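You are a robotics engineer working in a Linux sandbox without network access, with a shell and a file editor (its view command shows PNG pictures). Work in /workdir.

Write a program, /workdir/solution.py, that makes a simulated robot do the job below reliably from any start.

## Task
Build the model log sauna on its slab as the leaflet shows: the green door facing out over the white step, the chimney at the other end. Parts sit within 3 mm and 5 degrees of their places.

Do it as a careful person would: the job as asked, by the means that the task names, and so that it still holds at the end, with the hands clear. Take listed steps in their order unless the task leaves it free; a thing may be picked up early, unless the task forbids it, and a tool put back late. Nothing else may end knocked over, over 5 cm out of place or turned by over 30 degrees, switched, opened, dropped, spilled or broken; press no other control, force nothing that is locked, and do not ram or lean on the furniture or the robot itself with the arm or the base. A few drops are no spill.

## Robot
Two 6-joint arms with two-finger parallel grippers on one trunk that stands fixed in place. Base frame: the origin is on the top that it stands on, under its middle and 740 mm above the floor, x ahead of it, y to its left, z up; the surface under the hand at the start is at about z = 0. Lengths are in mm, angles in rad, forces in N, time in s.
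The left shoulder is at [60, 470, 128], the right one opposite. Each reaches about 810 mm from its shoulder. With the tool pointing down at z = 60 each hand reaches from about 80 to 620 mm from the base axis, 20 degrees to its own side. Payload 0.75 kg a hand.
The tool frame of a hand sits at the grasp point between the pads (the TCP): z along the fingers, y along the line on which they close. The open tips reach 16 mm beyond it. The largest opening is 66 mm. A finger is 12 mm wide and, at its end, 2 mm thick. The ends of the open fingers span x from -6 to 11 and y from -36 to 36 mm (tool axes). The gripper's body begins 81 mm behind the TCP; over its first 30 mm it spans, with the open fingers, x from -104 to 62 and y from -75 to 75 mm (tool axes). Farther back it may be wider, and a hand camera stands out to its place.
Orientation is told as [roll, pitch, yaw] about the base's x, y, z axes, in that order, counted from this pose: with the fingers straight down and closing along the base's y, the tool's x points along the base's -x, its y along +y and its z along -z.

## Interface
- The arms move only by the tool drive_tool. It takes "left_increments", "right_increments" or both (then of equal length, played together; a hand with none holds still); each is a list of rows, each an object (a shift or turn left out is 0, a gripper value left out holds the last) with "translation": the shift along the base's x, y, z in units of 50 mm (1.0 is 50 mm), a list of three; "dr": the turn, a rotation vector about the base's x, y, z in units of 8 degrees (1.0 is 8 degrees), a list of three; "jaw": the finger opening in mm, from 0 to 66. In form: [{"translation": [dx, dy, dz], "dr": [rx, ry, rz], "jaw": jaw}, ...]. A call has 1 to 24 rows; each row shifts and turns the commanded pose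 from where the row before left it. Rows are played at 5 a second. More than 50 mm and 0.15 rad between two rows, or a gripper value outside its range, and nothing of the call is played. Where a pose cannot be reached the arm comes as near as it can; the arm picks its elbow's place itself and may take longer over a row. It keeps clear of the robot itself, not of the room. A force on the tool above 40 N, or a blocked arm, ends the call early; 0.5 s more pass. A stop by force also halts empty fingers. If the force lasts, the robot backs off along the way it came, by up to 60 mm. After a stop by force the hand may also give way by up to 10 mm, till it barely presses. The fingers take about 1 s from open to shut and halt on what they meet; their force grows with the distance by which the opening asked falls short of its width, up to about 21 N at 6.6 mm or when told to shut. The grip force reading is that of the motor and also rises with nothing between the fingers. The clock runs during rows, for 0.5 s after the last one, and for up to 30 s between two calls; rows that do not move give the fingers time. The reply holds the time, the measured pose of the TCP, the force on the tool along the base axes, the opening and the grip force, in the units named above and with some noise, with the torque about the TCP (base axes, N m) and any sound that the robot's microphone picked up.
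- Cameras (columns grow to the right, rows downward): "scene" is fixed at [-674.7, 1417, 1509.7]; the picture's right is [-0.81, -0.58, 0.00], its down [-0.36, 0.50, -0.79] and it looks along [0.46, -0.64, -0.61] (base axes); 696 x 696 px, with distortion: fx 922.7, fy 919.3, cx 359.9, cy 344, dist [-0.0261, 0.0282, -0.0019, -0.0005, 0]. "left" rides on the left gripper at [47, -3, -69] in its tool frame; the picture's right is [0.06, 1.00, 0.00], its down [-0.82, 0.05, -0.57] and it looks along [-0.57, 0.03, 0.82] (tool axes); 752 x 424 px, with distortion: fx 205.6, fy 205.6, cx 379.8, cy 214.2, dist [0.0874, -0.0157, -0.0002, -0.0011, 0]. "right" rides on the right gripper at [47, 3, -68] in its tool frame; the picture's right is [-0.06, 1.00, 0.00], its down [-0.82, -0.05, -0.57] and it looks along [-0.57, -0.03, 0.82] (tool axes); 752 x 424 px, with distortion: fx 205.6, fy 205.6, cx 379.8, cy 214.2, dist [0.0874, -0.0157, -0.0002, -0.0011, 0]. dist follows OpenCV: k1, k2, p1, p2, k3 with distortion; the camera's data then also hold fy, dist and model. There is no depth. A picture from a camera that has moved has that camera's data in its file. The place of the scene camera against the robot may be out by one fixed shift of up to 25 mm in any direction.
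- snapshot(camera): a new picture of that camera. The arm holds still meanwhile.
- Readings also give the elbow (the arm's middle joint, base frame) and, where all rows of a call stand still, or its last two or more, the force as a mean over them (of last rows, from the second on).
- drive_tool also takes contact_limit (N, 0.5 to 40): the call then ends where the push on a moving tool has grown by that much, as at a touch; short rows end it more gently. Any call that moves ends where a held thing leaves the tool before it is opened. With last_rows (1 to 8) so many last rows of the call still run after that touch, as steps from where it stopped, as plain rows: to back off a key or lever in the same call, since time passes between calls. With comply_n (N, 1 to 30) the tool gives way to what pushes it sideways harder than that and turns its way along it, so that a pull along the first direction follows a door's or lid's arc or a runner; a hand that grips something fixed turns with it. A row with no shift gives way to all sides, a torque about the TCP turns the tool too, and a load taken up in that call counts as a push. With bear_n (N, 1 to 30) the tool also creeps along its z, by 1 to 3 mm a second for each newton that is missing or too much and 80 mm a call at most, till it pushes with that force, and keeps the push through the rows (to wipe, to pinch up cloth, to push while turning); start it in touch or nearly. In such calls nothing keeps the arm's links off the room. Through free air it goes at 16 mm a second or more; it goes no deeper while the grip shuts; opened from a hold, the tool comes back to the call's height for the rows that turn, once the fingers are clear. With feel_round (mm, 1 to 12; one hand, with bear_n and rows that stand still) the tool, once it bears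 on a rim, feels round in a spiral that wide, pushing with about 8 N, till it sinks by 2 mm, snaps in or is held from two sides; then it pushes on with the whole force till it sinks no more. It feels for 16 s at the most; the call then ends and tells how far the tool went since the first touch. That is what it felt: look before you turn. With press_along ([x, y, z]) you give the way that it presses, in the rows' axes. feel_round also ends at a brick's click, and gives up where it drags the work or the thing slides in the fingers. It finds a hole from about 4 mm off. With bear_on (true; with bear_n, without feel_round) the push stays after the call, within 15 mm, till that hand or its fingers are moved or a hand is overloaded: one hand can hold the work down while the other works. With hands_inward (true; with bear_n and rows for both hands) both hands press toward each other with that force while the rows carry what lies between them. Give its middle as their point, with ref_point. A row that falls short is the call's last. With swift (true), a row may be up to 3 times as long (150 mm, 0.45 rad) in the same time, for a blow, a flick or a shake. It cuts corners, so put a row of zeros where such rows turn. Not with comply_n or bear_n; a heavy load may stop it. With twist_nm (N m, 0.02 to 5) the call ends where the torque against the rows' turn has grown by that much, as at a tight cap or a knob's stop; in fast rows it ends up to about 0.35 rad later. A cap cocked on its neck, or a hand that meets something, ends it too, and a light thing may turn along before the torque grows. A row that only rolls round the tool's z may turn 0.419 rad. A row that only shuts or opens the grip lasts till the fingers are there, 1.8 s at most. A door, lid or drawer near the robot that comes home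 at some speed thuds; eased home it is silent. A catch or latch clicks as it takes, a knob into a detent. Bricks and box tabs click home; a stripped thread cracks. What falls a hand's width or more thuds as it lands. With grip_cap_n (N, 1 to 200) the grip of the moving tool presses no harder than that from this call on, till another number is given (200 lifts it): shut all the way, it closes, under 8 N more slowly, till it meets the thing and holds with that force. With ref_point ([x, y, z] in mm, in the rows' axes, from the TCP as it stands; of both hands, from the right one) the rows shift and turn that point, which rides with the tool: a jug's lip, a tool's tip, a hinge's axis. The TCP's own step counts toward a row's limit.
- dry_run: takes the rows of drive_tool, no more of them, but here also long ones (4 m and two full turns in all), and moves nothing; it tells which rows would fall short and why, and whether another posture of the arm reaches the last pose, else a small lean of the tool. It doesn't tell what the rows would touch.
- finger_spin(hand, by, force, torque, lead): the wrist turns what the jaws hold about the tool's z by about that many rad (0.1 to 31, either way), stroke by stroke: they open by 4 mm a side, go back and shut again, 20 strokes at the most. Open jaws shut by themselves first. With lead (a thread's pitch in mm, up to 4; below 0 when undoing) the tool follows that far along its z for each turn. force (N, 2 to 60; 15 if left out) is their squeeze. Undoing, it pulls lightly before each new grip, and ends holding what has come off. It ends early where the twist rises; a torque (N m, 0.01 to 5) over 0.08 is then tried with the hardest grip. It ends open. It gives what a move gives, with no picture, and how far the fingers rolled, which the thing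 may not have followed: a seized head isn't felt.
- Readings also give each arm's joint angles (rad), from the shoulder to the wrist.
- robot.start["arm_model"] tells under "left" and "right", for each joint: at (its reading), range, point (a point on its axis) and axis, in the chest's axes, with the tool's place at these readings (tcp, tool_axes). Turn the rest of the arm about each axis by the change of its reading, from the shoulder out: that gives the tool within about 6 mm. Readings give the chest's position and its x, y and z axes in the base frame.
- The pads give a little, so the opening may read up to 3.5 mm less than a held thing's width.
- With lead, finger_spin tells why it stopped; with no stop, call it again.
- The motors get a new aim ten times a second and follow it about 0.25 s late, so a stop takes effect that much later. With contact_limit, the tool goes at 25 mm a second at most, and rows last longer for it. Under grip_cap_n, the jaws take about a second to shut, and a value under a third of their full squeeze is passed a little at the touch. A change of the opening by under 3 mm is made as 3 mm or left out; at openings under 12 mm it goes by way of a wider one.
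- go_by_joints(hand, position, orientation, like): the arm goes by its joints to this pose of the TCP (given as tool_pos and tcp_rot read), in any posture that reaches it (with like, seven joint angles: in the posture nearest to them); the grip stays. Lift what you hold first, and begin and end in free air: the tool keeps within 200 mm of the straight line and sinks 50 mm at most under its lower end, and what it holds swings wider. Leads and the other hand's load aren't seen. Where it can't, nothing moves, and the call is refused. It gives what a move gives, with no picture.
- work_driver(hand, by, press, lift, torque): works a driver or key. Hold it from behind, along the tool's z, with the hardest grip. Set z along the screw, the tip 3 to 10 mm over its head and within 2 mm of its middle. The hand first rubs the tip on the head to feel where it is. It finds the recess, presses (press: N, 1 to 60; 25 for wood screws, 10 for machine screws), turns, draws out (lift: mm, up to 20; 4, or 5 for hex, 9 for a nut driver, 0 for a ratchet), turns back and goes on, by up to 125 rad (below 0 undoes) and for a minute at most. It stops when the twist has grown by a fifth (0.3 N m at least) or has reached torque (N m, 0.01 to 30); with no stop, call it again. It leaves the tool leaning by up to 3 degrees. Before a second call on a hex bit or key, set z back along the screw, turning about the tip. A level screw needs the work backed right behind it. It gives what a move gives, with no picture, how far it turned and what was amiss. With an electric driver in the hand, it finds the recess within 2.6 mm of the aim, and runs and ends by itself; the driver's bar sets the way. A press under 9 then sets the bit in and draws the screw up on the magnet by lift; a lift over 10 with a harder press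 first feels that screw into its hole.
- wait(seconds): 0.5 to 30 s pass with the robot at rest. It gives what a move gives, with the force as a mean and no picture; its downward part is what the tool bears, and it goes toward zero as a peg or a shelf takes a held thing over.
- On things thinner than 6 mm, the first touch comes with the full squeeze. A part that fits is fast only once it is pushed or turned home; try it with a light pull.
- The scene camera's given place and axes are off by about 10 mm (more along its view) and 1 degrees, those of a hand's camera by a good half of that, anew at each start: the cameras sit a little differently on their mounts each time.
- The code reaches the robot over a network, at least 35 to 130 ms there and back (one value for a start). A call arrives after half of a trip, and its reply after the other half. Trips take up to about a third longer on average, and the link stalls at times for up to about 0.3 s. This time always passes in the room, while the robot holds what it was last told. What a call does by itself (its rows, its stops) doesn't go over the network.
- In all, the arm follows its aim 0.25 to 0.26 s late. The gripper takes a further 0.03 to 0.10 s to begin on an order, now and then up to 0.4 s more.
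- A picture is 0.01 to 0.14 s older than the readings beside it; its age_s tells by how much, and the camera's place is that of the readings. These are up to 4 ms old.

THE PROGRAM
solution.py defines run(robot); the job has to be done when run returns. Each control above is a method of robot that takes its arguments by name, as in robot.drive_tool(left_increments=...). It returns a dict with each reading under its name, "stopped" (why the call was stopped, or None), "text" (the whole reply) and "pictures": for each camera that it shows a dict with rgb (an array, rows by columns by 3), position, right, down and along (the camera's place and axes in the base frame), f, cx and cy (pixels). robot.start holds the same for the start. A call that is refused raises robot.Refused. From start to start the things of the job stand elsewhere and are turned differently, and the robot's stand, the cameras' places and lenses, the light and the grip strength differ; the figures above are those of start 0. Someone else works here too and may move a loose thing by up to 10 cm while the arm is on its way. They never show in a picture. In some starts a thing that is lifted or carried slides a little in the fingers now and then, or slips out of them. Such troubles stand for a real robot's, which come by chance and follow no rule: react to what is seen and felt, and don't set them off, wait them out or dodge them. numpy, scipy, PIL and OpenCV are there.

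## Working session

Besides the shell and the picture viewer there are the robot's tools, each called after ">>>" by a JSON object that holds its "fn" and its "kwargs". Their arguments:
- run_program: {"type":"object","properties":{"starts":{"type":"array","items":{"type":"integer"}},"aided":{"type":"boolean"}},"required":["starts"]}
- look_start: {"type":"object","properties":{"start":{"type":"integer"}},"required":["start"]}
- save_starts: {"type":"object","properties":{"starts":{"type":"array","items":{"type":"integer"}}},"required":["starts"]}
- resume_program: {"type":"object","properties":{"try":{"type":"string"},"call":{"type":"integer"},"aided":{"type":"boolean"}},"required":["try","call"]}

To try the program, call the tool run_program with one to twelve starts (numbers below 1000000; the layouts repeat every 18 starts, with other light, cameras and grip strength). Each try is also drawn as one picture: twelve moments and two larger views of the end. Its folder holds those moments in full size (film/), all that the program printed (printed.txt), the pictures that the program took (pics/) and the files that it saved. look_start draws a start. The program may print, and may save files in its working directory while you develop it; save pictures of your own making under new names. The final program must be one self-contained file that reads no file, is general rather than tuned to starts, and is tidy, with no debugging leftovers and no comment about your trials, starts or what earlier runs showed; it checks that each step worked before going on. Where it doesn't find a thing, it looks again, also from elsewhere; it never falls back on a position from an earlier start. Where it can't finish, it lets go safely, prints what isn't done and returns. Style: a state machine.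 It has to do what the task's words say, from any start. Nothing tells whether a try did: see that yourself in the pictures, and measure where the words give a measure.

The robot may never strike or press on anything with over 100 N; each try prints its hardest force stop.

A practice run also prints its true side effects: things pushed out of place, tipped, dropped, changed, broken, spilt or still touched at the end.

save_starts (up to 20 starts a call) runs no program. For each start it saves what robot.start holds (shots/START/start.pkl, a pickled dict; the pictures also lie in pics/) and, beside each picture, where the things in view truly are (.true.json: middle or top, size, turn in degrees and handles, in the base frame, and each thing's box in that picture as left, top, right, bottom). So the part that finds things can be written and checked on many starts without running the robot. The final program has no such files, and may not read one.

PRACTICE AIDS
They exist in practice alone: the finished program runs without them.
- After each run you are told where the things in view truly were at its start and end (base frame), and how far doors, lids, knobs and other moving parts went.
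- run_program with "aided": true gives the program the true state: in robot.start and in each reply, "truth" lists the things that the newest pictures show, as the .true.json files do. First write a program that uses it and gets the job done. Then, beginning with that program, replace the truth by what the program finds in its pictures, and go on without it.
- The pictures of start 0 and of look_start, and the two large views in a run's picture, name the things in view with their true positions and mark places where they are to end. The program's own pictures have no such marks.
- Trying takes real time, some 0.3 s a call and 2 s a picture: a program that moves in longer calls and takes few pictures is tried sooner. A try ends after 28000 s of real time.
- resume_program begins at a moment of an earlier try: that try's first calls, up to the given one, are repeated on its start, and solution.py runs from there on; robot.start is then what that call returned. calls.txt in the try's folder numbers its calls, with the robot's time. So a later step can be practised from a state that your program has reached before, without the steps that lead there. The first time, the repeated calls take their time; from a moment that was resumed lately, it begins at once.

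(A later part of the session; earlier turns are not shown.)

```bash
cd /workdir && cat src/i_main.py
```

```text
# ---------------------------------------------------------------- the state machine

def looking(x, y, z, yaw=0, pitch=0):
    return flat(x, y, z, np.radians(yaw)) @ pose(turn=(0, -np.radians(pitch), 0)) @ DOWN


# Where the left hand goes to see its half of the table (x, y, z, yaw, pitch), and where it waits; the right hand mirrors it.
SURVEY = np.array([(260, 40, 260, 0, 0), (290, 90, 170, -90, 0), (260, 0, 170, 90, 0), (400, 110, 220, 0, 0), (500, 260, 250, 0, 0),
                   (540, 470, 260, 0, 10), (350, 360, 270, 0, 0), (330, 520, 260, -90, 0), (190, 400, 260, 0, -10), (140, 200, 260, 0, -10)])
ELSEWHERE = np.array([20, 30, -30, 40, 5])             # how a further look differs from these
PARKED = (230, 470, 250, 0, 0)
ON_TABLE = spread(3, .1, .2, 1.5)                      # how far a part may lie from where it was last seen
NEAR_SEAT, PERCHED, SEATED = spread(1.5, 1.5, 1.5, 1), spread(5, 3, 3, 3), spread(.8, .3, .3, .4)
IN_HAND = np.r_[1.5, .5, 1.5, np.radians([1, 2, .7])]  # how far it may have shifted in the fingers, in the tool's frame
SLID = np.r_[8, 1, 5, np.radians([2, 10, 2])]
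ALIGNED = np.array([.7, .7, 1.8, .025, .025, .008])
SURE = 0.68                                            # the share of a part's edges that leaves no doubt
TRIES = 10                                             # setbacks allowed for one part


def mirrored(arm, view):
    return looking(*view * np.array([1, arm.sign, 1, arm.sign, 1]))


class Builder:
    """Each state does one step, checks it and returns the next state."""

    def __init__(self, robot):
        self.robot, self.arms = robot, [Arm(robot, side) for side in ('left', 'right')]
        self.cameras = {arm: Camera(robot, arm) for arm in self.arms}
        self.world = World(self.arms)
        self.planner = Planner(self.world)
        self.arm, self.job, self.lost = self.arms[0], None, {}
        self.setbacks, self.sweeps, self.trim = 0, 0, np.zeros(3)

    def run(self):
        state = self.survey
        while state:
            try:
                state = state()
            except (Stopped, self.robot.Refused):
                state = self.setback(self.recover)

    def setback(self, state):
        """Counts a step that went wrong. The state comes next, unless too many did."""
        self.setbacks += 1
        return state if self.setbacks <= TRIES + 4 else self.finish

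    # ---- moving

    def held(self):
        return next((part for part in self.world.parts if part.parent is self.arm), None)

    def go(self, target, jaw=None):
        arm, part = self.arm, self.held()
        points = np.vstack([BODY, fingers(max(arm.width, jaw or 0))] + ([apply(part.local, part.shape.wires)] if part else []))
        arm.travel(route(arm, target, points, self.planner.relief(without=part)), jaw=jaw, still=1)

    def use(self, arm):
        """Changes to an arm; the other one gets out of its way."""
        if arm is not self.arm:
            self.go(mirrored(self.arm, PARKED))
            self.arm = arm

    def place(self):
        """Where the job's part is to come to rest."""
        job = self.job
        return self.world.slab.pose() @ pose(self.trim) @ self.planner.seat(job.goal, job.place) if job.goal else job.place

    def height(self):
        return gap(self.place(), self.job.part.pose())[2]

    # ---- looking

    def shoot_from(self, target):
        target = self.arm.within_reach(target)
        room = self.planner.relief().room(apply(target, np.vstack([BODY, fingers(OPEN)])), 15)
        self.go(self.arm.within_reach(raised(target, max(0, 25 - room))), OPEN)
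        return self.cameras[self.arm].shoot()

    def sweep(self, arm):
        """Views of an arm's half of the table; every other sweep takes them from elsewhere."""
        self.use(arm)
        return [self.shoot_from(mirrored(arm, view + self.sweeps % 2 * ELSEWHERE)) for view in SURVEY]

    def look_around(self, point, slant, turns):
        """Views of a point from 260 mm, at a slant and from several sides (degrees)."""
        if point[1] * self.arm.sign < -110:
            self.use(next(arm for arm in self.arms if arm is not self.arm))
        shoulder, views = self.arm.chain.shoulder[:2], []
        way = unit(point[:2] - shoulder)
        x, y = shoulder + way * max(np.linalg.norm(point[:2] - shoulder), 210)
        for heading in np.degrees(np.arctan2(way[1], way[0])) + np.array(turns):
            eye = apply(looking(x, y, point[2], heading, slant), (0, 0, -260))
            views.append(self.shoot_from(looking(*eye, heading, slant - 12) @ pose(-self.cameras[self.arm].mount[:3, 3])))
        return views

    def visible(self, view, bodies, least=0.05):
        return [body for body in bodies if body.local is not None and view.sight(apply(body.pose(), body.shape.wires)) > least]

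    def house(self):
        return [self.world.slab] + [part for part in self.world.parts if part.goal]

    def missing(self):
        return [part for part in self.world.parts if part.local is None]

    def forget(self, part):
        self.lost[part] = part.pose()
        part.parent = part.local = part.goal = None

    def review(self, view):
        """Fits all that a view shows well, and forgets loose parts that are not there any more."""
        loose = self.visible(view, self.planner.loose(), 0.25)
        for part in loose:
            self.world.loosen(part, ON_TABLE / (3 if part.parent else 1))
        for body in self.world.check(view, self.visible(view, self.house(), 0.15) + loose):
            if body in loose:
                self.forget(body)

    def measure(self, part, views):
        """Fits a part together with the house; gives its tally and how much of the house showed."""
        sums, shown = 0, 0
        for view in views:
            tallies = self.world.fit(view, self.visible(view, [body for body in self.house() if body is not part]) + [part])
            sums, shown = sums + tallies.pop(part).sums, shown + sum(tally.sums[4, 0] for tally in tallies.values())
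        return Tally(sums), shown

    def locate(self, part, views, guesses):
        """Fits a part from guesses (pose, deviations, parent), the likeliest first, and keeps the best fit. Tells whether there was one."""
        world, fits = self.world, []
        part.local = None
        state = world.state()
        for T, deviations, parent in guesses:
            world.put(part, T, deviations, parent)
            tally, _ = self.measure(part, views)
            fits.append(((tally.score - 0.02 * len(fits)) * (tally.seen > 20), parent, world.state()))
            part.local = None
            world.restore(state)
        score, parent, best = max(fits, key=lambda fit: fit[0], default=(0, None, None))
        if score > FITS:
            part.parent = parent
            world.restore(best)
        return score > FITS

    def near_seats(self, part):
        """Guesses for a part that lies in a seat which is due, or on top of it."""
        seats = [self.planner.seat(goal, goal.place) for goal in self.planner.due() if goal.kind == part.kind]
        return [(raised(seat, height), deviations, self.world.slab)
                for height, deviations in ((0, NEAR_SEAT), (5, PERCHED)) for seat in seats]

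    def build_in(self, part, views):
        """Counts a part as built in if it lies in a seat which is due, and tells whether it does."""
        for goal in self.planner.due() if part.parent is self.world.slab else ():
            for seat in alike(goal.kind, self.planner.seat(goal, goal.place)):
                if goal.kind == part.kind and seated(part.shape, seat, part.local):
                    self.world.put(part, seat, SEATED, self.world.slab)
                    self.measure(part, views)
                    part.goal, self.setbacks, self.trim = goal, 0, np.zeros(3)
                    return True
        return False

    def identify(self, views):
        """Seeks the missing parts in views: where they were, at their seats, and anywhere on the table."""
        for view in views:
            self.review(view)
        for part in self.missing():
            was = [(T, ON_TABLE, None) for other, T in self.lost.items() if other is part and apply(T, part.shape.points)[:, 2].min() < 3]
            if self.locate(part, views, was + self.near_seats(part)):
                self.build_in(part, views)
        find(self.world, views, self.missing())

    def audit(self, views):
        """Forgets the parts of the house that the views do not bear out; those above them count as loose again."""
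        built = self.house()[1:]
        tallies = [self.world.fit(view, self.house()) for view in views]
        for part in built:
            tally = Tally(sum(tally[part].sums for tally in tallies))
            if part.goal and tally.seen > 80 and tally.score < 0.35:
                for other in built:
                    if other.goal and LEVEL[other.goal] > LEVEL[part.goal]:
                        other.goal = None
                self.forget(part)

    def watch_load(self):
        """Takes a picture to learn how the held part lies against the hand and the house; tells whether it was seen."""
        world, part, view = self.world, self.held(), self.cameras[self.arm].shoot()
        if self.hand_empty():
            return False
        state, fits = world.state(), []
        for doubt in (IN_HAND, SLID):
            world.restore(state)
            world.loosen(part, doubt)
            fits.append((self.measure(part, [view])[0].score - 0.05 * len(fits), world.state()))
            if fits[0][0] > 0.75:
                break
        score, best = max(fits, key=lambda fit: fit[0])
        world.restore(best if score > FITS else state)
        return score > FITS

    def hand_empty(self):
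        return self.arm.width < self.job.grip.width - 5

    # ---- states

    def survey(self):
        """Looks over the whole table, learns the arms' errors from the slab and finds the parts."""
        world, views = self.world, []
        for self.arm in self.arms:
            self.go(mirrored(self.arm, PARKED))
        for arm in self.arms:
            own = self.sweep(arm)
            if not self.sweeps:
                self.cameras[arm].calibrate(own)
            views += own
        self.sweeps += 1
        for view in views:
            if world.slab.local is None:
                find(world, [view], [world.slab], 0.8)
        if world.slab.local is None:
            self.setbacks += 3
            return self.setback(self.survey)
        for view in views:
            world.check(view, [world.slab], 0.7, 40)
        find(world, views, [world.leaflet] + world.parts)
        for arm in self.arms:
            world.doubt(world.rows[arm][:-6], ARM_SPREAD / 3)
        for body in world.known():
            world.loosen(body, ON_TABLE)
        for view in views:
            world.check(view, self.visible(view, [world.slab] + world.parts, 0.15))
        find(world, views, [body for body in [world.leaflet] + world.parts if body.local is None])
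        return self.rummage if self.missing() else self.choose

    def choose(self):
        """Picks the next move."""
        if self.world.slab.local is None:
            return self.survey
        if not self.planner.open_goals() or self.setbacks > TRIES:
            return self.finish
        if self.lost:
            return self.search
        self.job = self.planner.next_job()
        if self.job:
            return self.approach
        self.setbacks += 3
        return self.rummage

    def search(self):
        """Looks for a lost part from around where it was last seen. If that was over the house, checks the house too."""
        part, T = next(iter(self.lost.items()))
        point = apply(T, part.shape.middle)
        over_house = np.linalg.norm(gap(T, self.world.slab.pose())[:2]) < 150
        point[2] = self.planner.relief().around(point[None], 50)[0] if over_house else 12
        views = self.look_around(point, 22, (0, -65, 65))
        self.identify(views)
        self.lost = {other: T for other, T in self.lost.items() if other.local is None and other is not part}
        if part.local is None and not part.goal:
            return self.setback(self.rummage)
        if over_house:
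            self.audit(views)
        return self.setback(self.choose)

    def rummage(self):
        """Looks over the whole table again."""
        views = [view for arm in self.arms for view in self.sweep(arm)]
        self.sweeps += 1
        self.identify(views)
        self.lost = {}
        return self.choose

    def approach(self):
        """Goes over the part and makes sure that it still lies there."""
        job = self.job
        before = job.part.pose()
        self.use(job.arm)
        self.go(raised(before @ job.pick, HOVER), job.grip.opening)
        self.review(self.cameras[self.arm].shoot())
        if self.lost:
            return self.search
        return self.grip if np.linalg.norm(gap(before, job.part.pose())[:3]) < 10 else self.setback(self.choose)

    def grip(self):
        """Comes down on the part and shuts the fingers; their opening tells whether they have it."""
        arm, job = self.arm, self.job
        target = job.part.pose() @ job.pick
        arm.glide(target)
        if gap(target, arm.tool())[2] > 7:
            return self.setback(self.recover)
        arm.settle(target, np.array([1.5, 1.5, 1.5, .03, .03, .03]), PAD, tries=4)
        arm.jaws(0)
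        if self.hand_empty() or arm.width > job.grip.width + 3:
            arm.jaws(job.grip.opening)
            return self.setback(self.recover)
        slip = (inv(job.grip.frame) @ inv(job.part.pose()) @ arm.tool() @ pose(PAD))[:3, 3] * (1, 0, 1)
        self.world.put(job.part, inv(pose(job.grip.frame[:3, :3] @ slip) @ job.grip.pose), np.zeros(6), arm)
        self.world.loosen(job.part, IN_HAND)
        return self.lift

    def lift(self):
        self.arm.glide(raised(self.arm.tool(), HOVER))
        return self.carry if self.watch_load() else self.setback(self.recover)

    def carry(self):
        self.go(self.arm.within_reach(raised(self.place() @ inv(self.job.part.local), HOVER)))
        return self.align

    def align(self):
        """Brings the part to just over its seat, till a picture shows it there."""
        arm, job, part = self.arm, self.job, self.job.part
        sink, within = (SINKS[part.kind], ALIGNED) if job.goal else (3, 3 * ALIGNED)
        for _ in range(4):
            if not self.watch_load() and (job.goal or self.hand_empty()):
                return self.setback(self.recover)
            tool = self.place() @ inv(part.local)
            slid = np.linalg.norm(step_of(part.local @ job.grip.pose) * (1, 1, 1, 80, 80, 80)) > 6
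            if job.goal and slid and np.isinf(effort(arm, tool, job.grip, self.planner.relief(without=part))):
                return self.setback(self.set_aside)
            target = arm.above(raised(tool, sink - 1), 4.5)
            miss = gap(part.pose(), target @ part.local)
            if (abs(miss) < 1.3 * within).all():
                break
            if np.linalg.norm(miss * (1, 1, 1, 100, 100, 100)) > 8:
                arm.glide(raised(target, 2))
            arm.settle(target, within, part.local[:3, 3])
        return self.seat

    def seat(self):
        """Lowers the part till it is at its height or rests on something, without pressing on it."""
        arm, part = self.arm, self.job.part
        arm.lower(self.height())
        if self.height() > 1:
            arm.lower(min(self.height(), 3))
        if self.job.goal and self.height() > SINKS[part.kind] - 1 and self.setbacks % 3 < 2:
            arm.glide(raised(arm.tool(), 8))
            return self.setback(self.align)
        return self.release

    def release(self):
        arm, job, world = self.arm, self.job, self.world
        if job.goal:
            world.put(job.part, self.planner.seat(job.goal, job.place), NEAR_SEAT, world.slab)
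        else:
            world.put(job.part, job.place, ON_TABLE)
        arm.jaws(job.grip.opening)
        arm.glide(raised(arm.tool(), HOVER))
        return self.verify

    def verify(self):
        """Looks whether the part has come to rest in its place; in doubt, also from the sides."""
        job, part, views = self.job, self.job.part, [self.cameras[self.arm].shoot()]
        if not job.goal:
            self.review(views[0])
            return self.choose
        seat, state = part.local, self.world.state()
        tally, shown = self.measure(part, views)
        if tally.score > SURE and shown > 25 and self.build_in(part, views):
            return self.choose
        self.world.restore(state)
        views = self.look_around(part.pose()[:3, 3], 38, (-45, 45)) + views
        guesses = [(seat, NEAR_SEAT, part.parent), (raised(seat, 5), PERCHED, part.parent)]
        if not self.locate(part, views, guesses):
            part.parent, part.local = self.world.slab, seat
            self.forget(part)
        elif self.build_in(part, views):
            return self.choose
        else:
            self.trim = self.trim - gap(seat, part.local)[:3].clip(-4, 4) * (0.5, 0.5, 0)
        return self.setback(self.choose)

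    def set_aside(self):
        """Changes the job so that the held part goes onto the table, where it can be taken anew."""
        self.job = self.planner.put_down(self.job) or self.job
        return self.carry

    def recover(self):
        """After a stop or a failed check: finds out whether the part is still in the hand, and backs off upward."""
        arm, part = self.arm, self.held()
        arm.take(self.robot.wait(seconds=1))
        if part and self.hand_empty():
            self.forget(part)
        arm.glide(arm.within_reach(raised(arm.tool(), 25)))
        if not self.held():
            return self.choose
        return self.set_aside if self.setbacks >= 4 and self.job.goal else self.carry

    def finish(self):
        """Lets go of what is still held, takes the hands away and tells what is not done."""
        if self.held():
            with suppress(Stopped, self.robot.Refused):
                self.arm.drive([raised(self.arm.aim, -self.height() - 10)], contact_limit=5)
            self.forget(self.held())
            with suppress(Stopped, self.robot.Refused):
                self.arm.jaws(self.job.grip.opening)
                self.arm.glide(raised(self.arm.tool(), HOVER))
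        for self.arm in self.arms:
            with suppress(Stopped, self.robot.Refused):
                self.go(mirrored(self.arm, PARKED))
        missing = [goal.kind for goal in self.planner.open_goals()]
        print('Not placed: ' + ', '.join(missing) if missing else 'The sauna is built.')


def run(robot):
    Builder(robot).run()
```

```bash
cd /workdir && cat src/a_head.py src/b_shapes.py src/c_edges.py
```

```text
"""Builds the model log sauna with two arms, guided by their hand cameras."""
import itertools
from collections import namedtuple
from contextlib import suppress

import cv2
import numpy as np
from scipy.ndimage import distance_transform_edt, map_coordinates, maximum_filter1d
from scipy.optimize import least_squares
from scipy.spatial import ConvexHull
from scipy.spatial.transform import Rotation


# ---------------------------------------------------------------- poses

def pose(at=(0, 0, 0), turn=(0, 0, 0)):
    """4 x 4 pose from a position and a rotation vector or matrix."""
    T = np.eye(4)
    T[:3, :3] = turn if np.ndim(turn) == 2 else cv2.Rodrigues(np.array(turn, float))[0]
    T[:3, 3] = at
    return T


def flat(x, y, z, yaw):
    return pose((x, y, z), (0, 0, yaw))


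def inv(T):
    return pose(-T[:3, :3].T @ T[:3, 3], T[:3, :3].T)


def apply(T, points):
    return np.asarray(points, float) @ T[:3, :3].T + T[:3, 3]


def rotvec(R):
    return Rotation.from_matrix(R[:3, :3]).as_rotvec()


def nudge(step):
    """Pose of a small step (shift, rotation vector)."""
    return pose(step[:3], step[3:])


def step_of(T):
    return np.r_[T[:3, 3], rotvec(T)]


def adjoint(T):
    """Carries a small step from T's own frame into its parent's."""
    R = T[:3, :3]
    return np.block([[R, np.cross(T[:3, 3], R.T).T], [np.zeros((3, 3)), R]])


def yaw_of(T):
    return np.arctan2(T[1, 0], T[0, 0])


def wrap(angle, period=2 * np.pi):
    return (angle + period / 2) % period - period / 2


def unit(v):
    return v / np.maximum(np.linalg.norm(v, axis=-1, keepdims=True), 1e-12)


# ---------------------------------------------------------------- the kit's shapes (mm)

TABLE, WOOD, PALE, PALE_NOTCH, PALE_END, SLATE, WHITE, GREEN, SHINGLE, BRICK, STONE, SOOT, FINGER = range(13)

DIM = dict(half_w=10., half_h=11.7, web=6., round=6.3, notch=10.55, chamfer=1.5, short=55., long=70.,
           slab_x=89.6, slab_y=114.5, slab_t=17.9, house_y=8., step_x=24.9, step_y0=-108., step_y1=-84.5, step_h=7.,
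           door_x=17., door_y0=-12.5, door_y1=-4.5, door_z=11.3,
           g_eave=18., g_top=55.7, g_slot=8.3, g_floor=43.7, b_w=7., b_h=8.5, b_web=3.95, b_round=4.4, b_notch=10.6, b_chamfer=1.35,
           r_x=92.3, r_y=104.9, r_slope=0.533, r_t=4.35, r_board=5.85, r_top=68.1, r_board_y=104.9, s_y=51.8, s_out=13.5, r_gap=13.5,
           s_top=67.2, c_body=10., c_cap=12., c_cap_t=3.6, c_flue=6., c_h=46.,
           l_lean=170., l_top=295., l_half=210.)


class Shape:
    """A solid made of convex pieces, each given as (material, corner points)."""

    def __init__(self, pieces):
        self.planes, self.materials, ends, normals, sharp = [], [], [], [], []
        count = 0
        for material, points in pieces:
            hull = ConvexHull(np.array(points, float))
            faces = np.where((material == PALE) & (abs(hull.equations[:, 0]) > 0.9), PALE_END, material)
            planes, first = np.unique(hull.equations.round(6), axis=0, return_index=True)
            self.planes.append(planes)
            self.materials.append(faces[first])
            for face, corners in enumerate(hull.simplices):
                for k, other in enumerate(hull.neighbors[face]):
                    pair = hull.equations[[face, other], :3]
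                    if other > face and pair[0] @ pair[1] < 0.9999:
                        ends.append(np.delete(corners, k) + count)
                        normals.append(pair)
                        sharp.append(pair[0] @ pair[1] < 0.65 or faces[face] != faces[other])
            count += len(points)
        self.points = np.vstack([points for _, points in pieces]).astype(float)
        self.ends, self.normals, self.sharp = np.array(ends), np.array(normals), np.array(sharp)
        self.low, self.high = self.points.min(0), self.points.max(0)
        self.middle = (self.low + self.high) / 2
        wires = [np.linspace(a, b, int(np.linalg.norm(b - a) / 10) + 2) for a, b in self.points[self.ends]]
        self.wires = np.unique(np.vstack(wires).round(), axis=0)

    def depth(self, points):
        """How far points lie inside the solid; below zero, about how far outside."""
        return -np.min([(points @ planes[:, :3].T + planes[:, 3]).max(-1) for planes in self.planes], axis=0)

    def cast(self, origin, rays):
        """Distance, material and surface normal of each ray's first hit."""
        depth, material, normal = np.full(len(rays), np.inf), np.zeros(len(rays), int), np.zeros((len(rays), 3))
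        with np.errstate(divide='ignore', invalid='ignore'):
            a, b = (self.low - origin) / rays, (self.high - origin) / rays
            near = np.flatnonzero(np.minimum(a, b).max(1).clip(0) <= np.maximum(a, b).min(1))
            for planes, made_of in zip(self.planes, self.materials) if len(near) else ():
                slope = rays[near] @ planes[:, :3].T
                reach = -(planes[:, :3] @ origin + planes[:, 3]) / slope
                entries = np.where(slope < 0, reach, -np.inf)
                enter = entries.max(1)
                hit = (enter > 0) & (enter < np.where(slope >= 0, reach, np.inf).min(1)) & (enter < depth[near])
                face = entries[hit].argmax(1)
                depth[near[hit]], material[near[hit]], normal[near[hit]] = enter[hit], made_of[face], planes[face, :3]
        return depth, material, normal


def box(xs, ys, zs):
    return list(itertools.product(xs, ys, zs))


def log_pieces(material, notch_at, half_w, half_h, web, radius, d, floor=-np.inf):
    """A log along x about its own middle, notched from above and below near both ends."""
    arc = np.radians([0, 30, 60, 90])
    section = [(sy * (half_w - radius + radius * np.cos(a)), max(sz * (half_h - radius + radius * np.sin(a)), floor))
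               for sy in (-1, 1) for sz in (-1, 1) for a in arc]
    lip = half_h - d['chamfer']

    def end(x, inward):
        return ([(x, y, np.clip(z, -lip, lip)) for y, z in section]
                + [(x + inward * d['chamfer'], y, z) for y, z in section])

    inner, outer = notch_at - d['notch'], notch_at + d['notch']
    pieces = [(material, end(-inner, 1) + end(inner, -1))]
    for s in (-1, 1):
        pieces.append((material, end(s * outer, s) + [(s * (notch_at + 25), y, z) for y, z in section]))
        pieces.append((PALE_NOTCH if material == PALE else material, box((s * inner, s * outer), (-half_w, half_w), (max(-web, floor), web))))
    return pieces


def kit(d):
    """The shapes by name. Logs have their origin on their axis, all else under its middle."""
    def log(notch_at, **more):
        return log_pieces(WOOD, notch_at, d['half_w'], d['half_h'], d['web'], d['round'], d, **more)

    def prism(outline, half):
        return [(x, y, z) for x, z in outline for y in (-half, half)]

    slab = [(SLATE, box((-d['slab_x'], d['slab_x']), (-d['slab_y'], d['slab_y']), (0, d['slab_t']))),
            (WHITE, box((-d['step_x'], d['step_x']), (d['step_y0'], d['step_y1']), (d['slab_t'], d['slab_t'] + d['step_h'])))]
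    for s in (-1, 1):
        slab += [(m, np.array(p) + (0, d['house_y'] + s * d['long'], 18)) for m, p in log(d['short'], floor=-1)]
    door = [(GREEN, box((-d['door_x'], d['door_x']), (d['door_y0'], d['door_y1']), (-d['door_z'], d['door_z'])))]
    foot, inner, outer = d['half_h'] - d['web'], d['short'] - d['notch'], d['short'] + d['notch']
    gable = [prism([(-inner, 0), (inner, 0), (inner, foot), (-inner, foot)], 10),
             prism([(-d['g_slot'], foot), (d['g_slot'], foot), (d['g_slot'], d['g_floor']), (-d['g_slot'], d['g_floor'])], 10)]
    roof = [(SHINGLE, box((-d['r_board'], d['r_board']), ys, (d['r_x'] * d['r_slope'], d['r_top'])))
            for ys in ((-d['r_board_y'], d['s_y'] - d['r_gap']), (d['s_y'] + d['r_gap'], d['r_board_y']))]
    for s in (-1, 1):
        gable.append(prism([(s * outer, 0), (s * 80, 0), (s * 80, foot), (s * outer, foot)], 10))
        gable.append(prism([(s * d['g_slot'], foot), (s * 80, foot), (s * 80, d['g_eave']), (s * d['g_slot'], d['g_top'])], 10))
        peak, tilt = (d['r_x'] - d['r_t'] * d['r_slope']) * d['r_slope'], d['r_t'] * d['r_slope']
        roof.append((SHINGLE, prism([(0, peak), (0, peak + d['r_t'] + tilt * d['r_slope']), (s * d['r_x'], d['r_t']), (s * (d['r_x'] - tilt), 0)], d['r_y'])))
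    socket = (-d['s_out'], d['s_out']), (d['s_y'] - d['s_out'], d['s_y'] + d['s_out'])
    roof += [(SHINGLE, box(*socket, (48, d['s_top'] - 0.1))), (STONE, box(*socket, (d['s_top'] - 0.1, d['s_top'])))]
    body, cap, flue = [(-d[k], d[k]) for k in ('c_body', 'c_cap', 'c_flue')]
    chimney = [(BRICK, box(body, body, (0, d['c_h'] - d['c_cap_t']))), (SHINGLE, box(cap, cap, (d['c_h'] - d['c_cap_t'], d['c_h']))),
               (SOOT, box(flue, flue, (d['c_h'], d['c_h'] + 0.1)))]
    top = (d['l_lean'], d['l_top'])
    leaflet = [(WHITE, prism([(0, 0), (2, 0), top, (top[0] + 2, top[1])], d['l_half'])),
               (WHITE, box((1, 190), (-d['l_half'], d['l_half']), (0, 2)))]
    return dict(slab=slab, long=log(d['long']), short=log(d['short']), door=log(d['short']) + door,
                gable=[(WOOD, p) for p in gable], roof=roof, chimney=chimney, leaflet=leaflet,
                beam=log_pieces(PALE, d['long'], d['b_w'], d['b_h'], d['b_web'], d['b_round'], dict(notch=d['b_notch'], chamfer=d['b_chamfer'])))


KIT = dict(long=6, door=2, short=2, gable=2, beam=1, roof=1, chimney=1)
MARKS = dict(slab=WHITE, door=GREEN, roof=STONE, chimney=SOOT)      # what tells front from back, or top from bottom
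SHAPES = {name: Shape(pieces) for name, pieces in kit(DIM).items()}


def finger(s):
    """All of a finger that can block the hand camera's view, in the tool's frame with the jaws shut."""
    tip = [(x, s * y, 15.7) for x in (-2, 8) for y in (0, 1.5)]
    return Shape([(FINGER, tip + [(-26, s * 6, -50), (-26, s * 31, -50), (22, s * 31, -50), (22, s * 6, -50)]),
                  (FINGER, box((-40, 30), (s * 5.5, s * 120), (-47, -100)))])


FINGERS = [finger(-1), finger(1)]
FINGER_RIM = np.array([(-14.41, 3.35, -20), (-1.93, 0, 15.73), (8.04, 0, 15.73), (8.04, 1.38, 15.73), (15.26, 16.69, -20)])
# ---------------------------------------------------------------- outlines in pictures

# Each material's brightness, red-to-green and green-to-blue ratio, as logarithms.
COLOURS = np.array([(4.85, .18, .29), (4.4, .38, .33), (5.2, .12, .25), (5.06, .12, .25), (4.7, .12, .25), (4.4, -.06, -.14), (5.4, 0, -.02),
                    (4.4, -.55, .3), (4.65, 0, -.02), (4.1, .6, .15), (5.1, 0, 0), (4.1, 0, 0), (3.4, .03, .05)])
TO_COLOUR = np.array([(1 / 3, 1 / 3, 1 / 3), (1, -1, 0), (0, 1, -1)])
SHADING = np.diag([.6, .04, .06]) ** 2 + np.outer([0, .045, .075], [0, .045, .075])
BLACK_LEVEL = 12.


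class Lens:
    def __init__(self, picture):
        self.focal, self.centre = np.array([picture['f'], picture['fy']]), np.array([picture['cx'], picture['cy']])
        self.dist, self.size = np.array(picture['dist'], float), np.array(picture['rgb'].shape[1::-1])
        matrix = np.array([[self.focal[0], 0, self.centre[0]], [0, self.focal[1], self.centre[1]], [0, 0, 1]])
        grid = np.stack(np.meshgrid(*[np.arange(1.5, n, 4) for n in self.size]), -1)
        until = (cv2.TERM_CRITERIA_COUNT, 50, 0)
        plane = cv2.undistortPointsIter(grid.reshape(-1, 1, 2), matrix, self.dist, None, None, until).reshape(grid.shape)
        self.rays = np.dstack([plane, np.ones(grid.shape[:2])])
        self.widest = (plane ** 2).sum(-1).max()

    def project(self, points):
        """Pixels of points in the camera's frame; far off the picture for those it cannot see."""
        x, y = np.moveaxis(points[..., :2] / np.maximum(points[..., 2:], 1e-6), -1, 0)
        k1, k2, p1, p2, k3 = self.dist
        r2 = x * x + y * y
        gain = 1 + r2 * (k1 + r2 * (k2 + r2 * k3))
        bent = np.stack([x * gain + 2 * p1 * x * y + p2 * (r2 + 2 * x * x), y * gain + p1 * (r2 + 2 * y * y) + 2 * p2 * x * y], -1)
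        return np.where((r2 < self.widest)[..., None], bent * self.focal + self.centre, -1e4)


def sample(image, pixels, border=0):
    """The image's values at any pixels, and the border value outside it."""
    listed = pixels.reshape(-1, 2).astype(np.float32)
    padded = np.resize(listed, (len(listed) // 512 + 1, 512, 2))
    values = cv2.remap(image, padded, None, cv2.INTER_LINEAR, borderValue=(border,) * 4)
    return values.reshape(-1, *image.shape[2:])[:len(listed)].reshape(pixels.shape[:-1] + image.shape[2:])


def cast(scene, rays):
    """First hit of each ray among the (shape, pose in the camera's frame) of a scene."""
    depth, material = np.full(len(rays), np.inf), np.full(len(rays), TABLE)
    normal, index = np.zeros((len(rays), 3)), np.full(len(rays), -1)
    for k, (shape, T) in enumerate(scene):
        d, m, n = shape.cast(inv(T)[:3, 3], rays @ T[:3, :3])
        hit = d < depth
        depth[hit], material[hit], normal[hit], index[hit] = d[hit], m[hit], n[hit] @ T[:3, :3].T, k
    return depth, material, normal, index


class Outline:
    """Points on the visible edges of some members of a scene, and the materials on both sides."""

    def __init__(self, lens, clear, scene, members, spacing=5.):
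        columns = []
        for k in members:
            shape, T = scene[k]
            a, b = shape.points[shape.ends.T]
            facing = np.einsum('efk,ek->ef', shape.normals, inv(T)[:3, 3] - a) > 0
            edges = np.flatnonzero((facing[:, 0] != facing[:, 1]) | (facing[:, 0] & shape.sharp))
            length = np.linalg.norm(b - a, axis=1)[edges]
            counts = np.where(length > 2.4, np.ceil(length / 1.2), 0).astype(int)
            edge = np.repeat(edges, counts)
            share = np.concatenate([np.zeros(0)] + [(np.arange(n) + 0.5) / n for n in counts])
            local = a[edge] + share[:, None] * (b - a)[edge]
            columns.append((np.full(len(edge), k), edge, share, local, apply(T, local), unit(b - a)[edge] @ T[:3, :3].T))
        self.member, self.edge, self.share, self.local, self.point, self.along = map(np.concatenate, zip(*columns))
        self.pixel = lens.project(self.point)
        self.tangent = (lens.project(self.point + 0.05 * self.along) - self.pixel) / 0.05
        stride = 1.2 * np.linalg.norm(self.tangent, axis=1)
        seen = (self.pixel > 0).all(1) & (self.pixel < lens.size - 1).all(1) & (stride > 0.15) & (stride < 100)
        travelled = np.cumsum(np.where(seen, stride, 0)) // spacing
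        self.keep(seen & (np.diff(travelled, prepend=-1) > 0))
        self.keep(sample(clear, self.pixel) > 0.99)
        self.tangent = unit(self.tangent)
        self.normal = self.tangent[:, ::-1] * (1, -1)
        across = unit(np.cross(self.point, self.along))
        rate = ((lens.project(self.point + 0.05 * across) - self.pixel) * self.normal).sum(1) / 0.05
        rate = np.where(abs(rate) > 1e-3, rate, 1e-3)[:, None]
        self.across, self.sight = across / rate, across * rate
        sides = [cast(scene, self.point + s * 0.04 * self.across) for s in (-1, 1)]
        depth, self.material, normal, index = (np.stack(pair, 1) for pair in zip(*sides))
        distance = np.linalg.norm(self.point, axis=1)
        behind = (depth.clip(0, 9) - 1) * distance[:, None]
        near = np.minimum(behind[:, 0], behind[:, 1])
        self.step = abs(behind[:, 0] - behind[:, 1]) > 3
        differ = self.step | (self.material[:, 0] != self.material[:, 1]) | ((normal[:, 0] * normal[:, 1]).sum(1) < 0.65)
        own = ((index == self.member[:, None]) & (behind < 9)).any(1)
        self.keep((near > -1.5) & own & differ)

    def keep(self, chosen):
        vars(self).update({name: column[chosen] for name, column in vars(self).items()})

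    def responses(self, image, clear, reach):
        """Colours and edge strength along each point's normal, in steps of one pixel."""
        offsets = np.arange(-reach - 3, reach + 4)
        line = self.pixel[:, None] + offsets[:, None] * self.normal[:, None]
        profile = sum(sample(image, line + t * self.tangent[:, None], 100) for t in (-1.5, 0, 1.5)) / 3
        slope = profile[:, 2:] - profile[:, :-2]
        level = (profile[:, 2:] + profile[:, :-2]) / 2
        change = COLOURS[self.material[:, 1]] - COLOURS[self.material[:, 0]]
        same = (self.material[:, 0] == self.material[:, 1]) | (np.isin(self.material.max(1), (PALE, PALE_NOTCH)) & (self.material.min(1) == TABLE))
        change[same] = (0.4, 0, 0)
        axis = change @ np.linalg.inv(SHADING)
        axis = (axis / (axis * change).sum(1, keepdims=True)) @ TO_COLOUR
        strength = np.einsum('nkc,nc->nk', slope / level, axis)
        strength[same] = abs(strength[same])
        free = sample(clear, line) > 0.99
        return slope, level, axis, same, np.where(free[:, 2:] & free[:, :-2], strength, 0)

    def match(self, image, clear, reach):
        """Finds each point's edge within its reach (pixels): sets its miss, its weight and its plane of sight."""
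        reach = np.broadcast_to(reach, len(self.point))[:, None]
        widest = int(np.ceil(reach.max(initial=1)))
        slope, level, axis, same, strength = self.responses(image, clear, widest)
        offsets, rows = np.arange(-widest, widest + 1), np.arange(len(strength))
        inner = strength[:, 2:-2]
        peaks = inner.clip(0, 1) * (inner >= strength[:, 1:-3]) * (inner >= strength[:, 3:-1]) * (abs(offsets) <= reach + 0.5)
        best = (peaks * np.exp(-0.5 * (offsets / (0.8 * reach)) ** 2)).argmax(1)
        window = slope[rows[:, None], best[:, None] + np.arange(5)] / level[rows, best + 2][:, None]
        fine = np.einsum('nkc,nc->nk', window, axis)
        fine *= np.sign(fine[:, 2:3])
        top = fine[:, 1:4].argmax(1) + 1
        left, middle, right = (fine[rows, top + k] for k in (-1, 0, 1))
        vertex = (0.5 * (left - right) / np.minimum(left - 2 * middle + right, -1e-6)).clip(-0.7, 0.7)
        self.offset = offsets[best] + top - 2 + vertex
        self.worth = np.where(same, 0.3, 1)
        self.weight = ((peaks[rows, best] - 0.1) / 0.2).clip(0, 1) * self.worth
        sight = unit(np.cross(self.point + self.offset[:, None] * self.across, self.along))
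        self.sight = sight / (sight * self.across).sum(1, keepdims=True)
        self.miss = (self.sight * self.point).sum(1)

    def slopes(self):
        """How each point's miss changes as its thing steps along and about the camera's axes."""
        return np.c_[self.sight, np.cross(self.point, self.sight)]
```

```bash
cd /workdir && cat src/d_kin.py src/e_arm.py dev/tail.py dev/sum.py
```

```text
# ---------------------------------------------------------------- arm kinematics

JOINTS = [0, 1, 3, 4, 5, 6]
DOWN = np.diag([-1., 1., -1., 1.])


class Chain:
    """Kinematics of one arm, taken from the robot's own description of it."""

    def __init__(self, start, side):
        model = start['arm_model'][side]
        chest = pose(start['chest position'])
        axes, points = unit(np.array(model['axis'])[JOINTS]), apply(chest, np.array(model['point'])[JOINTS])
        self.limits = np.array(model['range'])[JOINTS]
        T, zero_axes, zero_points = np.eye(4), [], []
        for axis, point, angle in zip(axes, points, np.array(model['at'])[JOINTS]):
            zero_axes.append(T[:3, :3] @ axis)
            zero_points.append(apply(T, point))
            T = T @ pose(point) @ pose(turn=-angle * axis) @ pose(-point)
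        self.sign = np.round(np.sum(zero_axes, axis=1))
        self.shoulder = zero_points[1].round()
        self.upper = (zero_points[2] - self.shoulder) * (1, 0, 1)
        self.fore = np.linalg.norm(zero_points[4] - zero_points[2])
        self.hand = np.linalg.norm(apply(chest, model['tcp']) - points[4])

    def frames(self, q):
        """The frame of each joint and, last, of the tool."""
        T, frames = np.eye(4), []
        offsets = [self.shoulder, (0, 0, 0), self.upper, (0, 0, self.fore), (0, 0, 0), (0, 0, 0)]
        for offset, axis, angle in zip(offsets, np.eye(3)[[2, 1, 1, 2, 1, 2]], q * self.sign):
            T = T @ pose(offset, axis * angle)
            frames.append(T)
        return frames + [T @ pose((0, 0, self.hand))]

    def tool(self, q):
        return self.frames(q)[-1]

    def jacobian(self, q):
        """The tool's step, in its own frame, for a turn of each joint."""
        *joints, tool = self.frames(q)
        return np.array([adjoint(inv(tool) @ T)[:, 3 + k] * s for T, k, s in zip(joints, (2, 1, 1, 2, 1, 2), self.sign)]).T

    def slack(self, T):
        """How far the wrist could still be stretched out at this tool pose."""
        return np.linalg.norm(self.upper) + self.fore - np.linalg.norm(T[:3, 3] - self.hand * T[:3, 2] - self.shoulder)

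    def solve(self, T):
        """Joint angles, elbow up, that reach the pose or come nearest to it."""
        wrist = T[:3, 3] - self.hand * T[:3, 2] - self.shoulder
        upper, far = np.linalg.norm(self.upper), np.linalg.norm(wrist)
        heading, lean = np.arctan2(wrist[1], wrist[0]), np.arctan2(np.hypot(*wrist[:2]), wrist[2])
        first = lean - np.arccos(np.clip((far ** 2 + upper ** 2 - self.fore ** 2) / (2 * far * upper), -1, 1))
        second = lean + np.arccos(np.clip((far ** 2 - upper ** 2 + self.fore ** 2) / (2 * far * self.fore), -1, 1))
        M = (pose(turn=(0, 0, heading)) @ pose(turn=(0, second, 0)))[:3, :3].T @ T[:3, :3]
        shoulder = first - np.arctan2(self.upper[0], self.upper[2])
        return self.sign * [heading, shoulder, second - shoulder, np.arctan2(M[1, 2], M[0, 2]),
                            np.arccos(np.clip(M[2, 2], -1, 1)), np.arctan2(M[2, 1], -M[2, 0])]


def read_tool(reply, side):
    return pose(reply[side + '_tool_pos'], Rotation.from_euler('xyz', reply[side + '_tcp_rot']).as_matrix()) @ DOWN


# ---------------------------------------------------------------- moving an arm

PLAY = np.array([4.5, 12, 6, 1.5, 1.5, 4]) / 1000      # how far each joint trails its command, rad
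SCATTER = np.array([.7, 2, 3, 2.5, 2.5, 3]) / 1000     # how exactly it makes a small step, rad
SLIP = np.array([1.4, 2.5, 3.5, 4, 4, 4]) / 1000     # a joint that has moved this far is sliding, rad
SAG = 9.                                               # how far the tool hangs below its command, mm
OPEN = 66.


class Stopped(Exception):
    """A move ended early: the tool met something or lost what it held."""


def between(A, B, share):
    """The pose that lies this share of the straight way from A to B."""
    turn = pose(turn=share * rotvec(B @ inv(A)))[:3, :3]
    return pose(A[:3, 3] + share * (B[:3, 3] - A[:3, 3]), turn @ A[:3, :3])


def gap(A, B):
    """Shift and turn from A to B along the world's axes."""
    return np.r_[B[:3, 3] - A[:3, 3], rotvec(B @ inv(A))]


def raised(T, height):
    return pose((0, 0, height)) @ T


class Arm:
    """One arm. Poses are true poses in the world; the errors of its readings are learnt from pictures."""

    def __init__(self, robot, side):
        self.robot, self.side, self.sign = robot, side, 1 if side == 'left' else -1
        self.chain = Chain(robot.start, side)
        self.aim = read_tool(robot.start, side)
        self.errors, self.lead = np.zeros(23), np.zeros(6)
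        self.take(robot.start)

    def take(self, reply):
        self.q = self.chain.solve(read_tool(reply, self.side))
        self.width = reply[self.side + '_gripper_width']

    def ends(self):
        """The errors at the shoulder and at the tool."""
        shoulder = pose(self.chain.shoulder)
        return shoulder @ nudge(np.r_[self.errors[6:11], 0]) @ inv(shoulder), nudge(self.errors[11:17] + self.errors[17:])

    def tool(self, q=None):
        base, tip = self.ends()
        return base @ self.chain.tool((self.q if q is None else q) + self.errors[:6]) @ tip

    def sensitivity(self, q):
        """The tool's step, in its own frame, for a change of each error."""
        at_shoulder = adjoint(inv(self.tool(q)) @ pose(self.chain.shoulder))[:, :5]
        return np.hstack([self.chain.jacobian(q + self.errors[:6]), at_shoulder, np.eye(6), np.eye(6)])

    def joints(self, T):
        base, tip = self.ends()
        return self.chain.solve(inv(base) @ T @ inv(tip)) - self.errors[:6]

    def slack(self, T):
        """Reach to spare at this pose, both for the true arm and for its command."""
        base, tip = self.ends()
        return min(self.chain.slack(inv(base) @ T @ inv(tip)), self.chain.slack(self.chain.tool(self.joints(T))))

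    def overreach(self, T):
        """By how much (mm) a pose would have to come nearer to be reached with ease."""
        bend = self.chain.solve(raised(self.chain.tool(self.joints(T)), SAG))[4]
        return max(0, 5 - self.slack(T), 60 * (bend + 0.06 - self.chain.limits[4, 1]))

    def radius(self, T):
        return np.linalg.norm(T[:2, 3] - self.chain.shoulder[:2])

    def drawn_in(self, T, by):
        return pose(np.r_[unit(self.chain.shoulder[:2] - T[:2, 3]) * max(by, 0), 0]) @ T

    def within_reach(self, T):
        for _ in range(12):
            excess = self.overreach(T)
            if not excess:
                break
            T = self.drawn_in(T, excess + 2)
        return T

    def drive(self, aims, jaw=None, still=0, **options):
        """Plays commanded poses, cut into rows that the robot accepts."""
        rows, q, aimed = [], self.q, self.chain.solve(self.aim)
        for A, B in zip([self.aim] + aims, aims):
            step = gap(A, B)
            count = int(max(np.linalg.norm(step[:3]) / 45, np.linalg.norm(step[3:]) / 0.14)) + 1
            rows += [dict(translation=(step[:3] / 50 / count).tolist(), dr=(step[3:] / np.radians(8) / count).tolist())] * count
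        rows += [dict(translation=[0, 0, 0])] * still
        if jaw is not None:
            rows[0] = dict(rows[0], jaw=float(jaw))
        self.aim = aims[-1] if aims else self.aim
        for first in range(0, len(rows), 24):
            reply = self.robot.drive_tool(**{self.side + '_increments': rows[first:first + 24]}, **options)
            self.take(reply)
            if reply['stopped']:
                self.aim, self.lead = read_tool(reply, self.side), np.zeros(6)
                raise Stopped(reply['stopped'])
            if 'out of reach' in reply['text']:
                self.aim, self.lead = raised(read_tool(reply, self.side), SAG), np.zeros(6)
                return
        moved = self.q - q
        self.lead = self.lead + self.chain.solve(self.aim) - aimed - moved
        sliding = np.where(abs(moved) > 0.02, 1, np.sign(moved) == np.sign(self.lead)) * abs(moved) > SLIP
        self.lead = np.where(sliding, np.sign(moved) * PLAY, self.lead)

    def travel(self, poses, **options):
        """A long, quick move; it ends within about a centimetre."""
        self.drive([raised(self.chain.tool(self.joints(T)), SAG) for T in poses], **options)
        self.lead = self.lead / 2
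        self.must_be_near(poses[-1], 35)

    def must_be_near(self, T, distance):
        if np.linalg.norm(gap(self.tool(), T) * (1, 1, 1, 150, 150, 150)) > distance:
            raise Stopped('the arm did not get there')

    def aims_for(self, steps):
        """Commands for these joint steps from here; each begins by taking up the joints' play."""
        heading = np.sign(steps[-1])
        onward = heading * np.maximum(PLAY - heading * self.lead, np.where(abs(steps[-1]) < SLIP, SLIP / 2, 0))
        way = np.where(heading != 0, onward, self.lead.clip(-0.6 * PLAY, 0.6 * PLAY) - self.lead)
        return [self.chain.tool(self.chain.solve(self.aim) + way + step) for step in steps]

    def glide(self, T, stride=12., **options):
        """A short, straight move; it ends within a few millimetres."""
        here = self.tool()
        count = int(np.linalg.norm(gap(here, T)[:3]) / stride) + 1
        self.drive(self.aims_for([self.joints(between(here, T, (k + 1) / count)) - self.q for k in range(count)]), **options)

    def settle(self, T, within, point=(0, 0, 0), tries=12):
        """Brings a point of the tool to its place in T, within (x, y, z, roll, pitch, yaw); tells whether it got there."""
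        for _ in range(tries):
            self.must_be_near(T, 35)
            here = self.tool() @ pose(point)
            miss = gap(here, T @ pose(point)) / within
            if abs(miss).max() < 1:
                return True
            J = adjoint(pose(turn=here[:3, :3]) @ pose(-np.array(point))) @ self.chain.jacobian(self.q) / np.c_[within]
            self.drive(self.aims_for([self.best_step(J, miss)]))
        return False

    def best_step(self, J, miss):
        """Of the steps that would end within bounds, the one likely to leave the least miss; joints that are not needed stay still."""
        choices = []
        for used in list(itertools.product((False, True), repeat=6))[1:]:
            step, used = np.zeros(6), np.array(used)
            step[used] = np.linalg.lstsq(J[:, used], miss, rcond=None)[0]
            scatter = used * (SCATTER + 0.1 * (PLAY - np.sign(step) * self.lead).clip(0) + 0.03 * abs(step))
            left = J @ step - miss
            choices.append((abs(left).max() > 0.85, (left ** 2).sum() + ((J * scatter) ** 2).sum(), step.tolist()))
        return np.array(min(choices)[2])

    def above(self, T, height):
        """The pose from which the shoulder alone lowers the tool by this height into T."""
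        return self.tool(self.joints(T) - self.dip(T, height))

    def dip(self, T, height):
        return np.eye(6)[1] * height / self.radius(T)

    def lower(self, height):
        """Lowers the tool by the shoulder alone, so that the other joints stay where friction holds them."""
        count, sag = int(abs(height) / 4) + 1, self.chain.solve(self.aim) - self.q - self.lead
        self.drive(self.aims_for([self.dip(self.tool(), height * (k + 1) / count) for k in range(count)]))
        self.lead = self.chain.solve(self.aim) - self.q - sag

    def jaws(self, width):
        self.drive([], jaw=width, still=2)




# ================= dev tail
import pickle, time as _time, traceback, os
np.set_printoptions(precision=1, suppress=True, linewidth=220)
LOG = open('log.txt', 'w'); REC = []; NOW = dict(t=0., calls=0, pics=0, state='', b=None, cpu=_time.process_time())
U = np.r_[1, 1, 1, [57.3] * 3]
def say(*a): print(f"[{NOW['calls']:4d} {NOW['t']:6.1f}]", *a, file=LOG, flush=True)
def name(b): W = NOW['b'].world; return b.kind[:2] + (str(W.parts.index(b)) if b in W.parts else '')
def dump(W):
    bodies = [W.slab, W.leaflet] + W.parts; goals = list(LEVEL)
    return dict(errors=[a.errors.copy() for a in W.arms], lead=[a.lead for a in W.arms], aim=[a.aim for a in W.arms], cov=W.cov.astype(np.float32), mounts=[c.mount for c in NOW['b'].cameras.values()],
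                bodies=[(None if b.parent is None else 'slab' if b.parent is W.slab else b.parent.side, b.local, goals.index(b.goal) if b.goal else None) for b in bodies])
class Spy:
    def __init__(s, r): s.r, s.start, s.Refused = r, r.start, r.Refused
    def __getattr__(s, k):
        def f(**kw):
            try: o = getattr(s.r, k)(**kw)
            except s.r.Refused as e: say('REFUSED', k, e); raise
            NOW['calls'] += 1; NOW['t'] = o.get('t', NOW['t'])
            if o.get('stopped'): say('STOPPED', o['stopped'], '|', o['text'][:1400].replace('\n', ' ')); EVENTS.append(f"STOP@{NOW['calls']}")
            else:
                odd = [l for l in o['text'].split('\n') if any(w in l.lower() for w in ('sound', 'thud', 'click', 'short', 'hear', 'crack'))]
                if odd: say('NOTE', ' '.join(odd)[:300])
            if o.get('truth'): NOW['truth'] = o['truth']
            return o
        return f
def _wrap(cls, k, after):
    f = getattr(cls, k)
    def g(self, *a, **kw):
        o = f(self, *a, **kw); after(self, o, *a, **kw); return o
    g.__name__ = k; setattr(cls, k, g)
def _shot(cam, v):
    v.n = len(REC); REC.append(dict(side=v.arm.side, q=v.q, width=v.width, state=NOW['state'], call=NOW['calls'], world=dump(NOW['b'].world), truth=NOW.get('truth')))
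    cv2.imwrite(f'v{v.n:03d}.png', v.rgb[..., ::-1])
_wrap(Camera, 'shoot', _shot)
def _fit(W, t, v, members, *a):
    if W.probe in members or NOW['state'] == 'survey': return
    say(f'  fit v{v.n}', ' '.join(f"{name(b)}:{x.score:.2f}/{x.seen:.0f}" for b, x in t.items()), 'view', v.arm.errors[17:] * U)
    o = W.outline; im = cv2.resize((255 * (v.rgb / 255.) ** .8).astype(np.uint8), None, fx=2, fy=2, interpolation=cv2.INTER_CUBIC)
    for p, w, m in zip(o.pixel, o.weight / o.worth, o.miss):
        cv2.circle(im, tuple(np.round(((p + .5) * 2 - .5) * 16).astype(int).tolist()), 20, (0, 255, 0) if w > .5 and abs(m) < 2 else (0, 255, 255) if w > 0 and abs(m) < 2 else (255, 0, 0), -1, cv2.LINE_8, 4)
    cv2.imwrite(f'o{v.n:03d}.jpg', im[..., ::-1])
_wrap(World, 'fit', _fit)
def _load(b, o):
    p = b.held(); say('  load', o, 'in hand', step_of(inv(p.local @ b.job.grip.pose)) * U, 'to seat', step_of(inv(b.place()) @ p.pose()) * U if NOW['state'] != 'lift' else '', 'w', b.arm.width)
_wrap(Builder, 'watch_load', _load)
_wrap(Arm, 'settle', lambda a, o, T, within, point=(0, 0, 0), **k: say('  settle', o, gap(T @ pose(point), a.tool() @ pose(point)) * U, 'slack', round(a.slack(T))))
_wrap(Arm, 'glide', lambda a, o, T, **k: say('  glide', gap(T, a.tool()) * U))
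_wrap(Arm, 'lower', lambda a, o, h: say('  lower', round(h, 1), step_of(inv(NOW['b'].place()) @ NOW['b'].job.part.pose()) * U))
_wrap(Arm, 'jaws', lambda a, o, w: say('  jaws', round(w), a.width))
_wrap(Builder, 'go', lambda b, o, T, *a: say('  go', b.arm.side, T[:3, 3], gap(T, b.arm.tool()) * U))
_wrap(Builder, 'forget', lambda b, o, p: say('  FORGET', name(p), b.lost[p][:3, 3]))
_wrap(Builder, 'seated', lambda b, o, T: say('  seated', o, step_of(inv(b.place()) @ T) * U))
def _job(P, j):
    if j: G = j.grip.pose @ pose(PAD); say('JOB', name(j.part), j.arm.side, f'cost {j.cost:.1f} lean {np.degrees(np.arcsin(j.grip.pose[2, 0])):.0f} at', G[:3, 3], 'from', j.part.pose()[:3, 3], 'to', 'goal' if j.goal else 'table', j.place[:3, 3])
_wrap(Planner, 'next_job', _job)
EVENTS = []
def _state(k):
    f = getattr(Builder, k)
    def g(self):
        NOW['state'] = k; NOW['b'] = self; say(k.upper())
        if k in ('recover', 'search', 'rummage', 'set_aside'): EVENTS.append(f"{k}@{NOW['calls']}")
        if k == 'choose': pickle.dump(dump(self.world), open(f"w{NOW['calls']:04d}.pkl", 'wb'))
        o = f(self)
        if k in ('survey', 'search', 'rummage'):
            for b in [self.world.slab, self.world.leaflet] + self.world.parts:
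                if k == 'survey' or not b.goal: say('   ', name(b), 'MISSING' if b.local is None else (b.pose()[:3, 3], np.degrees(rotvec(b.pose()))))
            for a in self.arms: say('   ', np.degrees(a.errors[:6]), a.errors[6:9])
        return o
    g.__name__ = k; setattr(Builder, k, g)
for _k in 'survey search rummage choose approach grip lift carry align seat release verify set_aside recover finish'.split(): _state(_k)
def run(robot):
    t0 = _time.time(); b = NOW['b'] = Builder(Spy(robot)); pickle.dump(robot.start, open('start.pkl', 'wb'))
    try: MAIN(b)
    except Exception: traceback.print_exc(file=LOG); print(traceback.format_exc()[-900:])
    finally:
        pickle.dump(REC, open('rec.pkl', 'wb'))
        for p in b.world.parts:
            if p.goal: say('END', name(p), gap(p.goal.place, p.local)[:3], p.pose()[:3, 3])
        print(f"real {_time.time() - t0:.0f} cpu {_time.process_time() - NOW['cpu']:.0f} sim {NOW['t']:.0f} calls {NOW['calls']} pics {len(REC)}", *EVENTS)
def MAIN(b): b.run()
import sys,re,glob
for d in sorted(glob.glob(f'/workdir/runs/{sys.argv[1]}*')):
    print('==',d.split('/')[-1]); cur=''; st=''
    for l in open(d+'/log.txt'):
        m=re.match(r'\[\s*(\d+)\s+([\d.]+)\] (.*)',l)
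        if not m: print(l.rstrip()[:200]); continue
        c,t,x=m.groups(); x=re.sub(r'\s+',' ',x.strip()).replace('[ ','[').replace(' ]',']')
        if x.isupper() and x.replace('_','').isalpha():
            st=x
            if x in('RECOVER','SEARCH','FINISH','RUMMAGE','SET_ASIDE'): cur+=f' {x}@{c}'
            if x=='ALIGN': cur+=' A'
        elif x.startswith('JOB'):
            if cur: print(cur)
            w=x.split(); cur=f"{c} {w[1]} {w[2][0]} {w[6]}{'' if 'goal' in w else ' table'}"
        elif x.startswith('load') and st=='ALIGN': cur+='.' if 'True' in x else 'X'
        elif x.startswith('settle False'): cur+='!'
        elif x.startswith('lower'): cur+=' L'+x.split('[')[1].split()[2]
        elif x.startswith('seated'): cur+=' '+x[7]+x[x.index('['):]
        elif x.startswith('fit') and st=='VERIFY' and x.split()[1]+':' not in cur: cur+=' '+x.split()[1]+':'+x.split(' view')[0].split(':')[-1]
        elif x.startswith(('FORGET','STOPPED','NOTE','REFUSED')): cur+=' <'+x[:70]+'>'
    print(cur)
```

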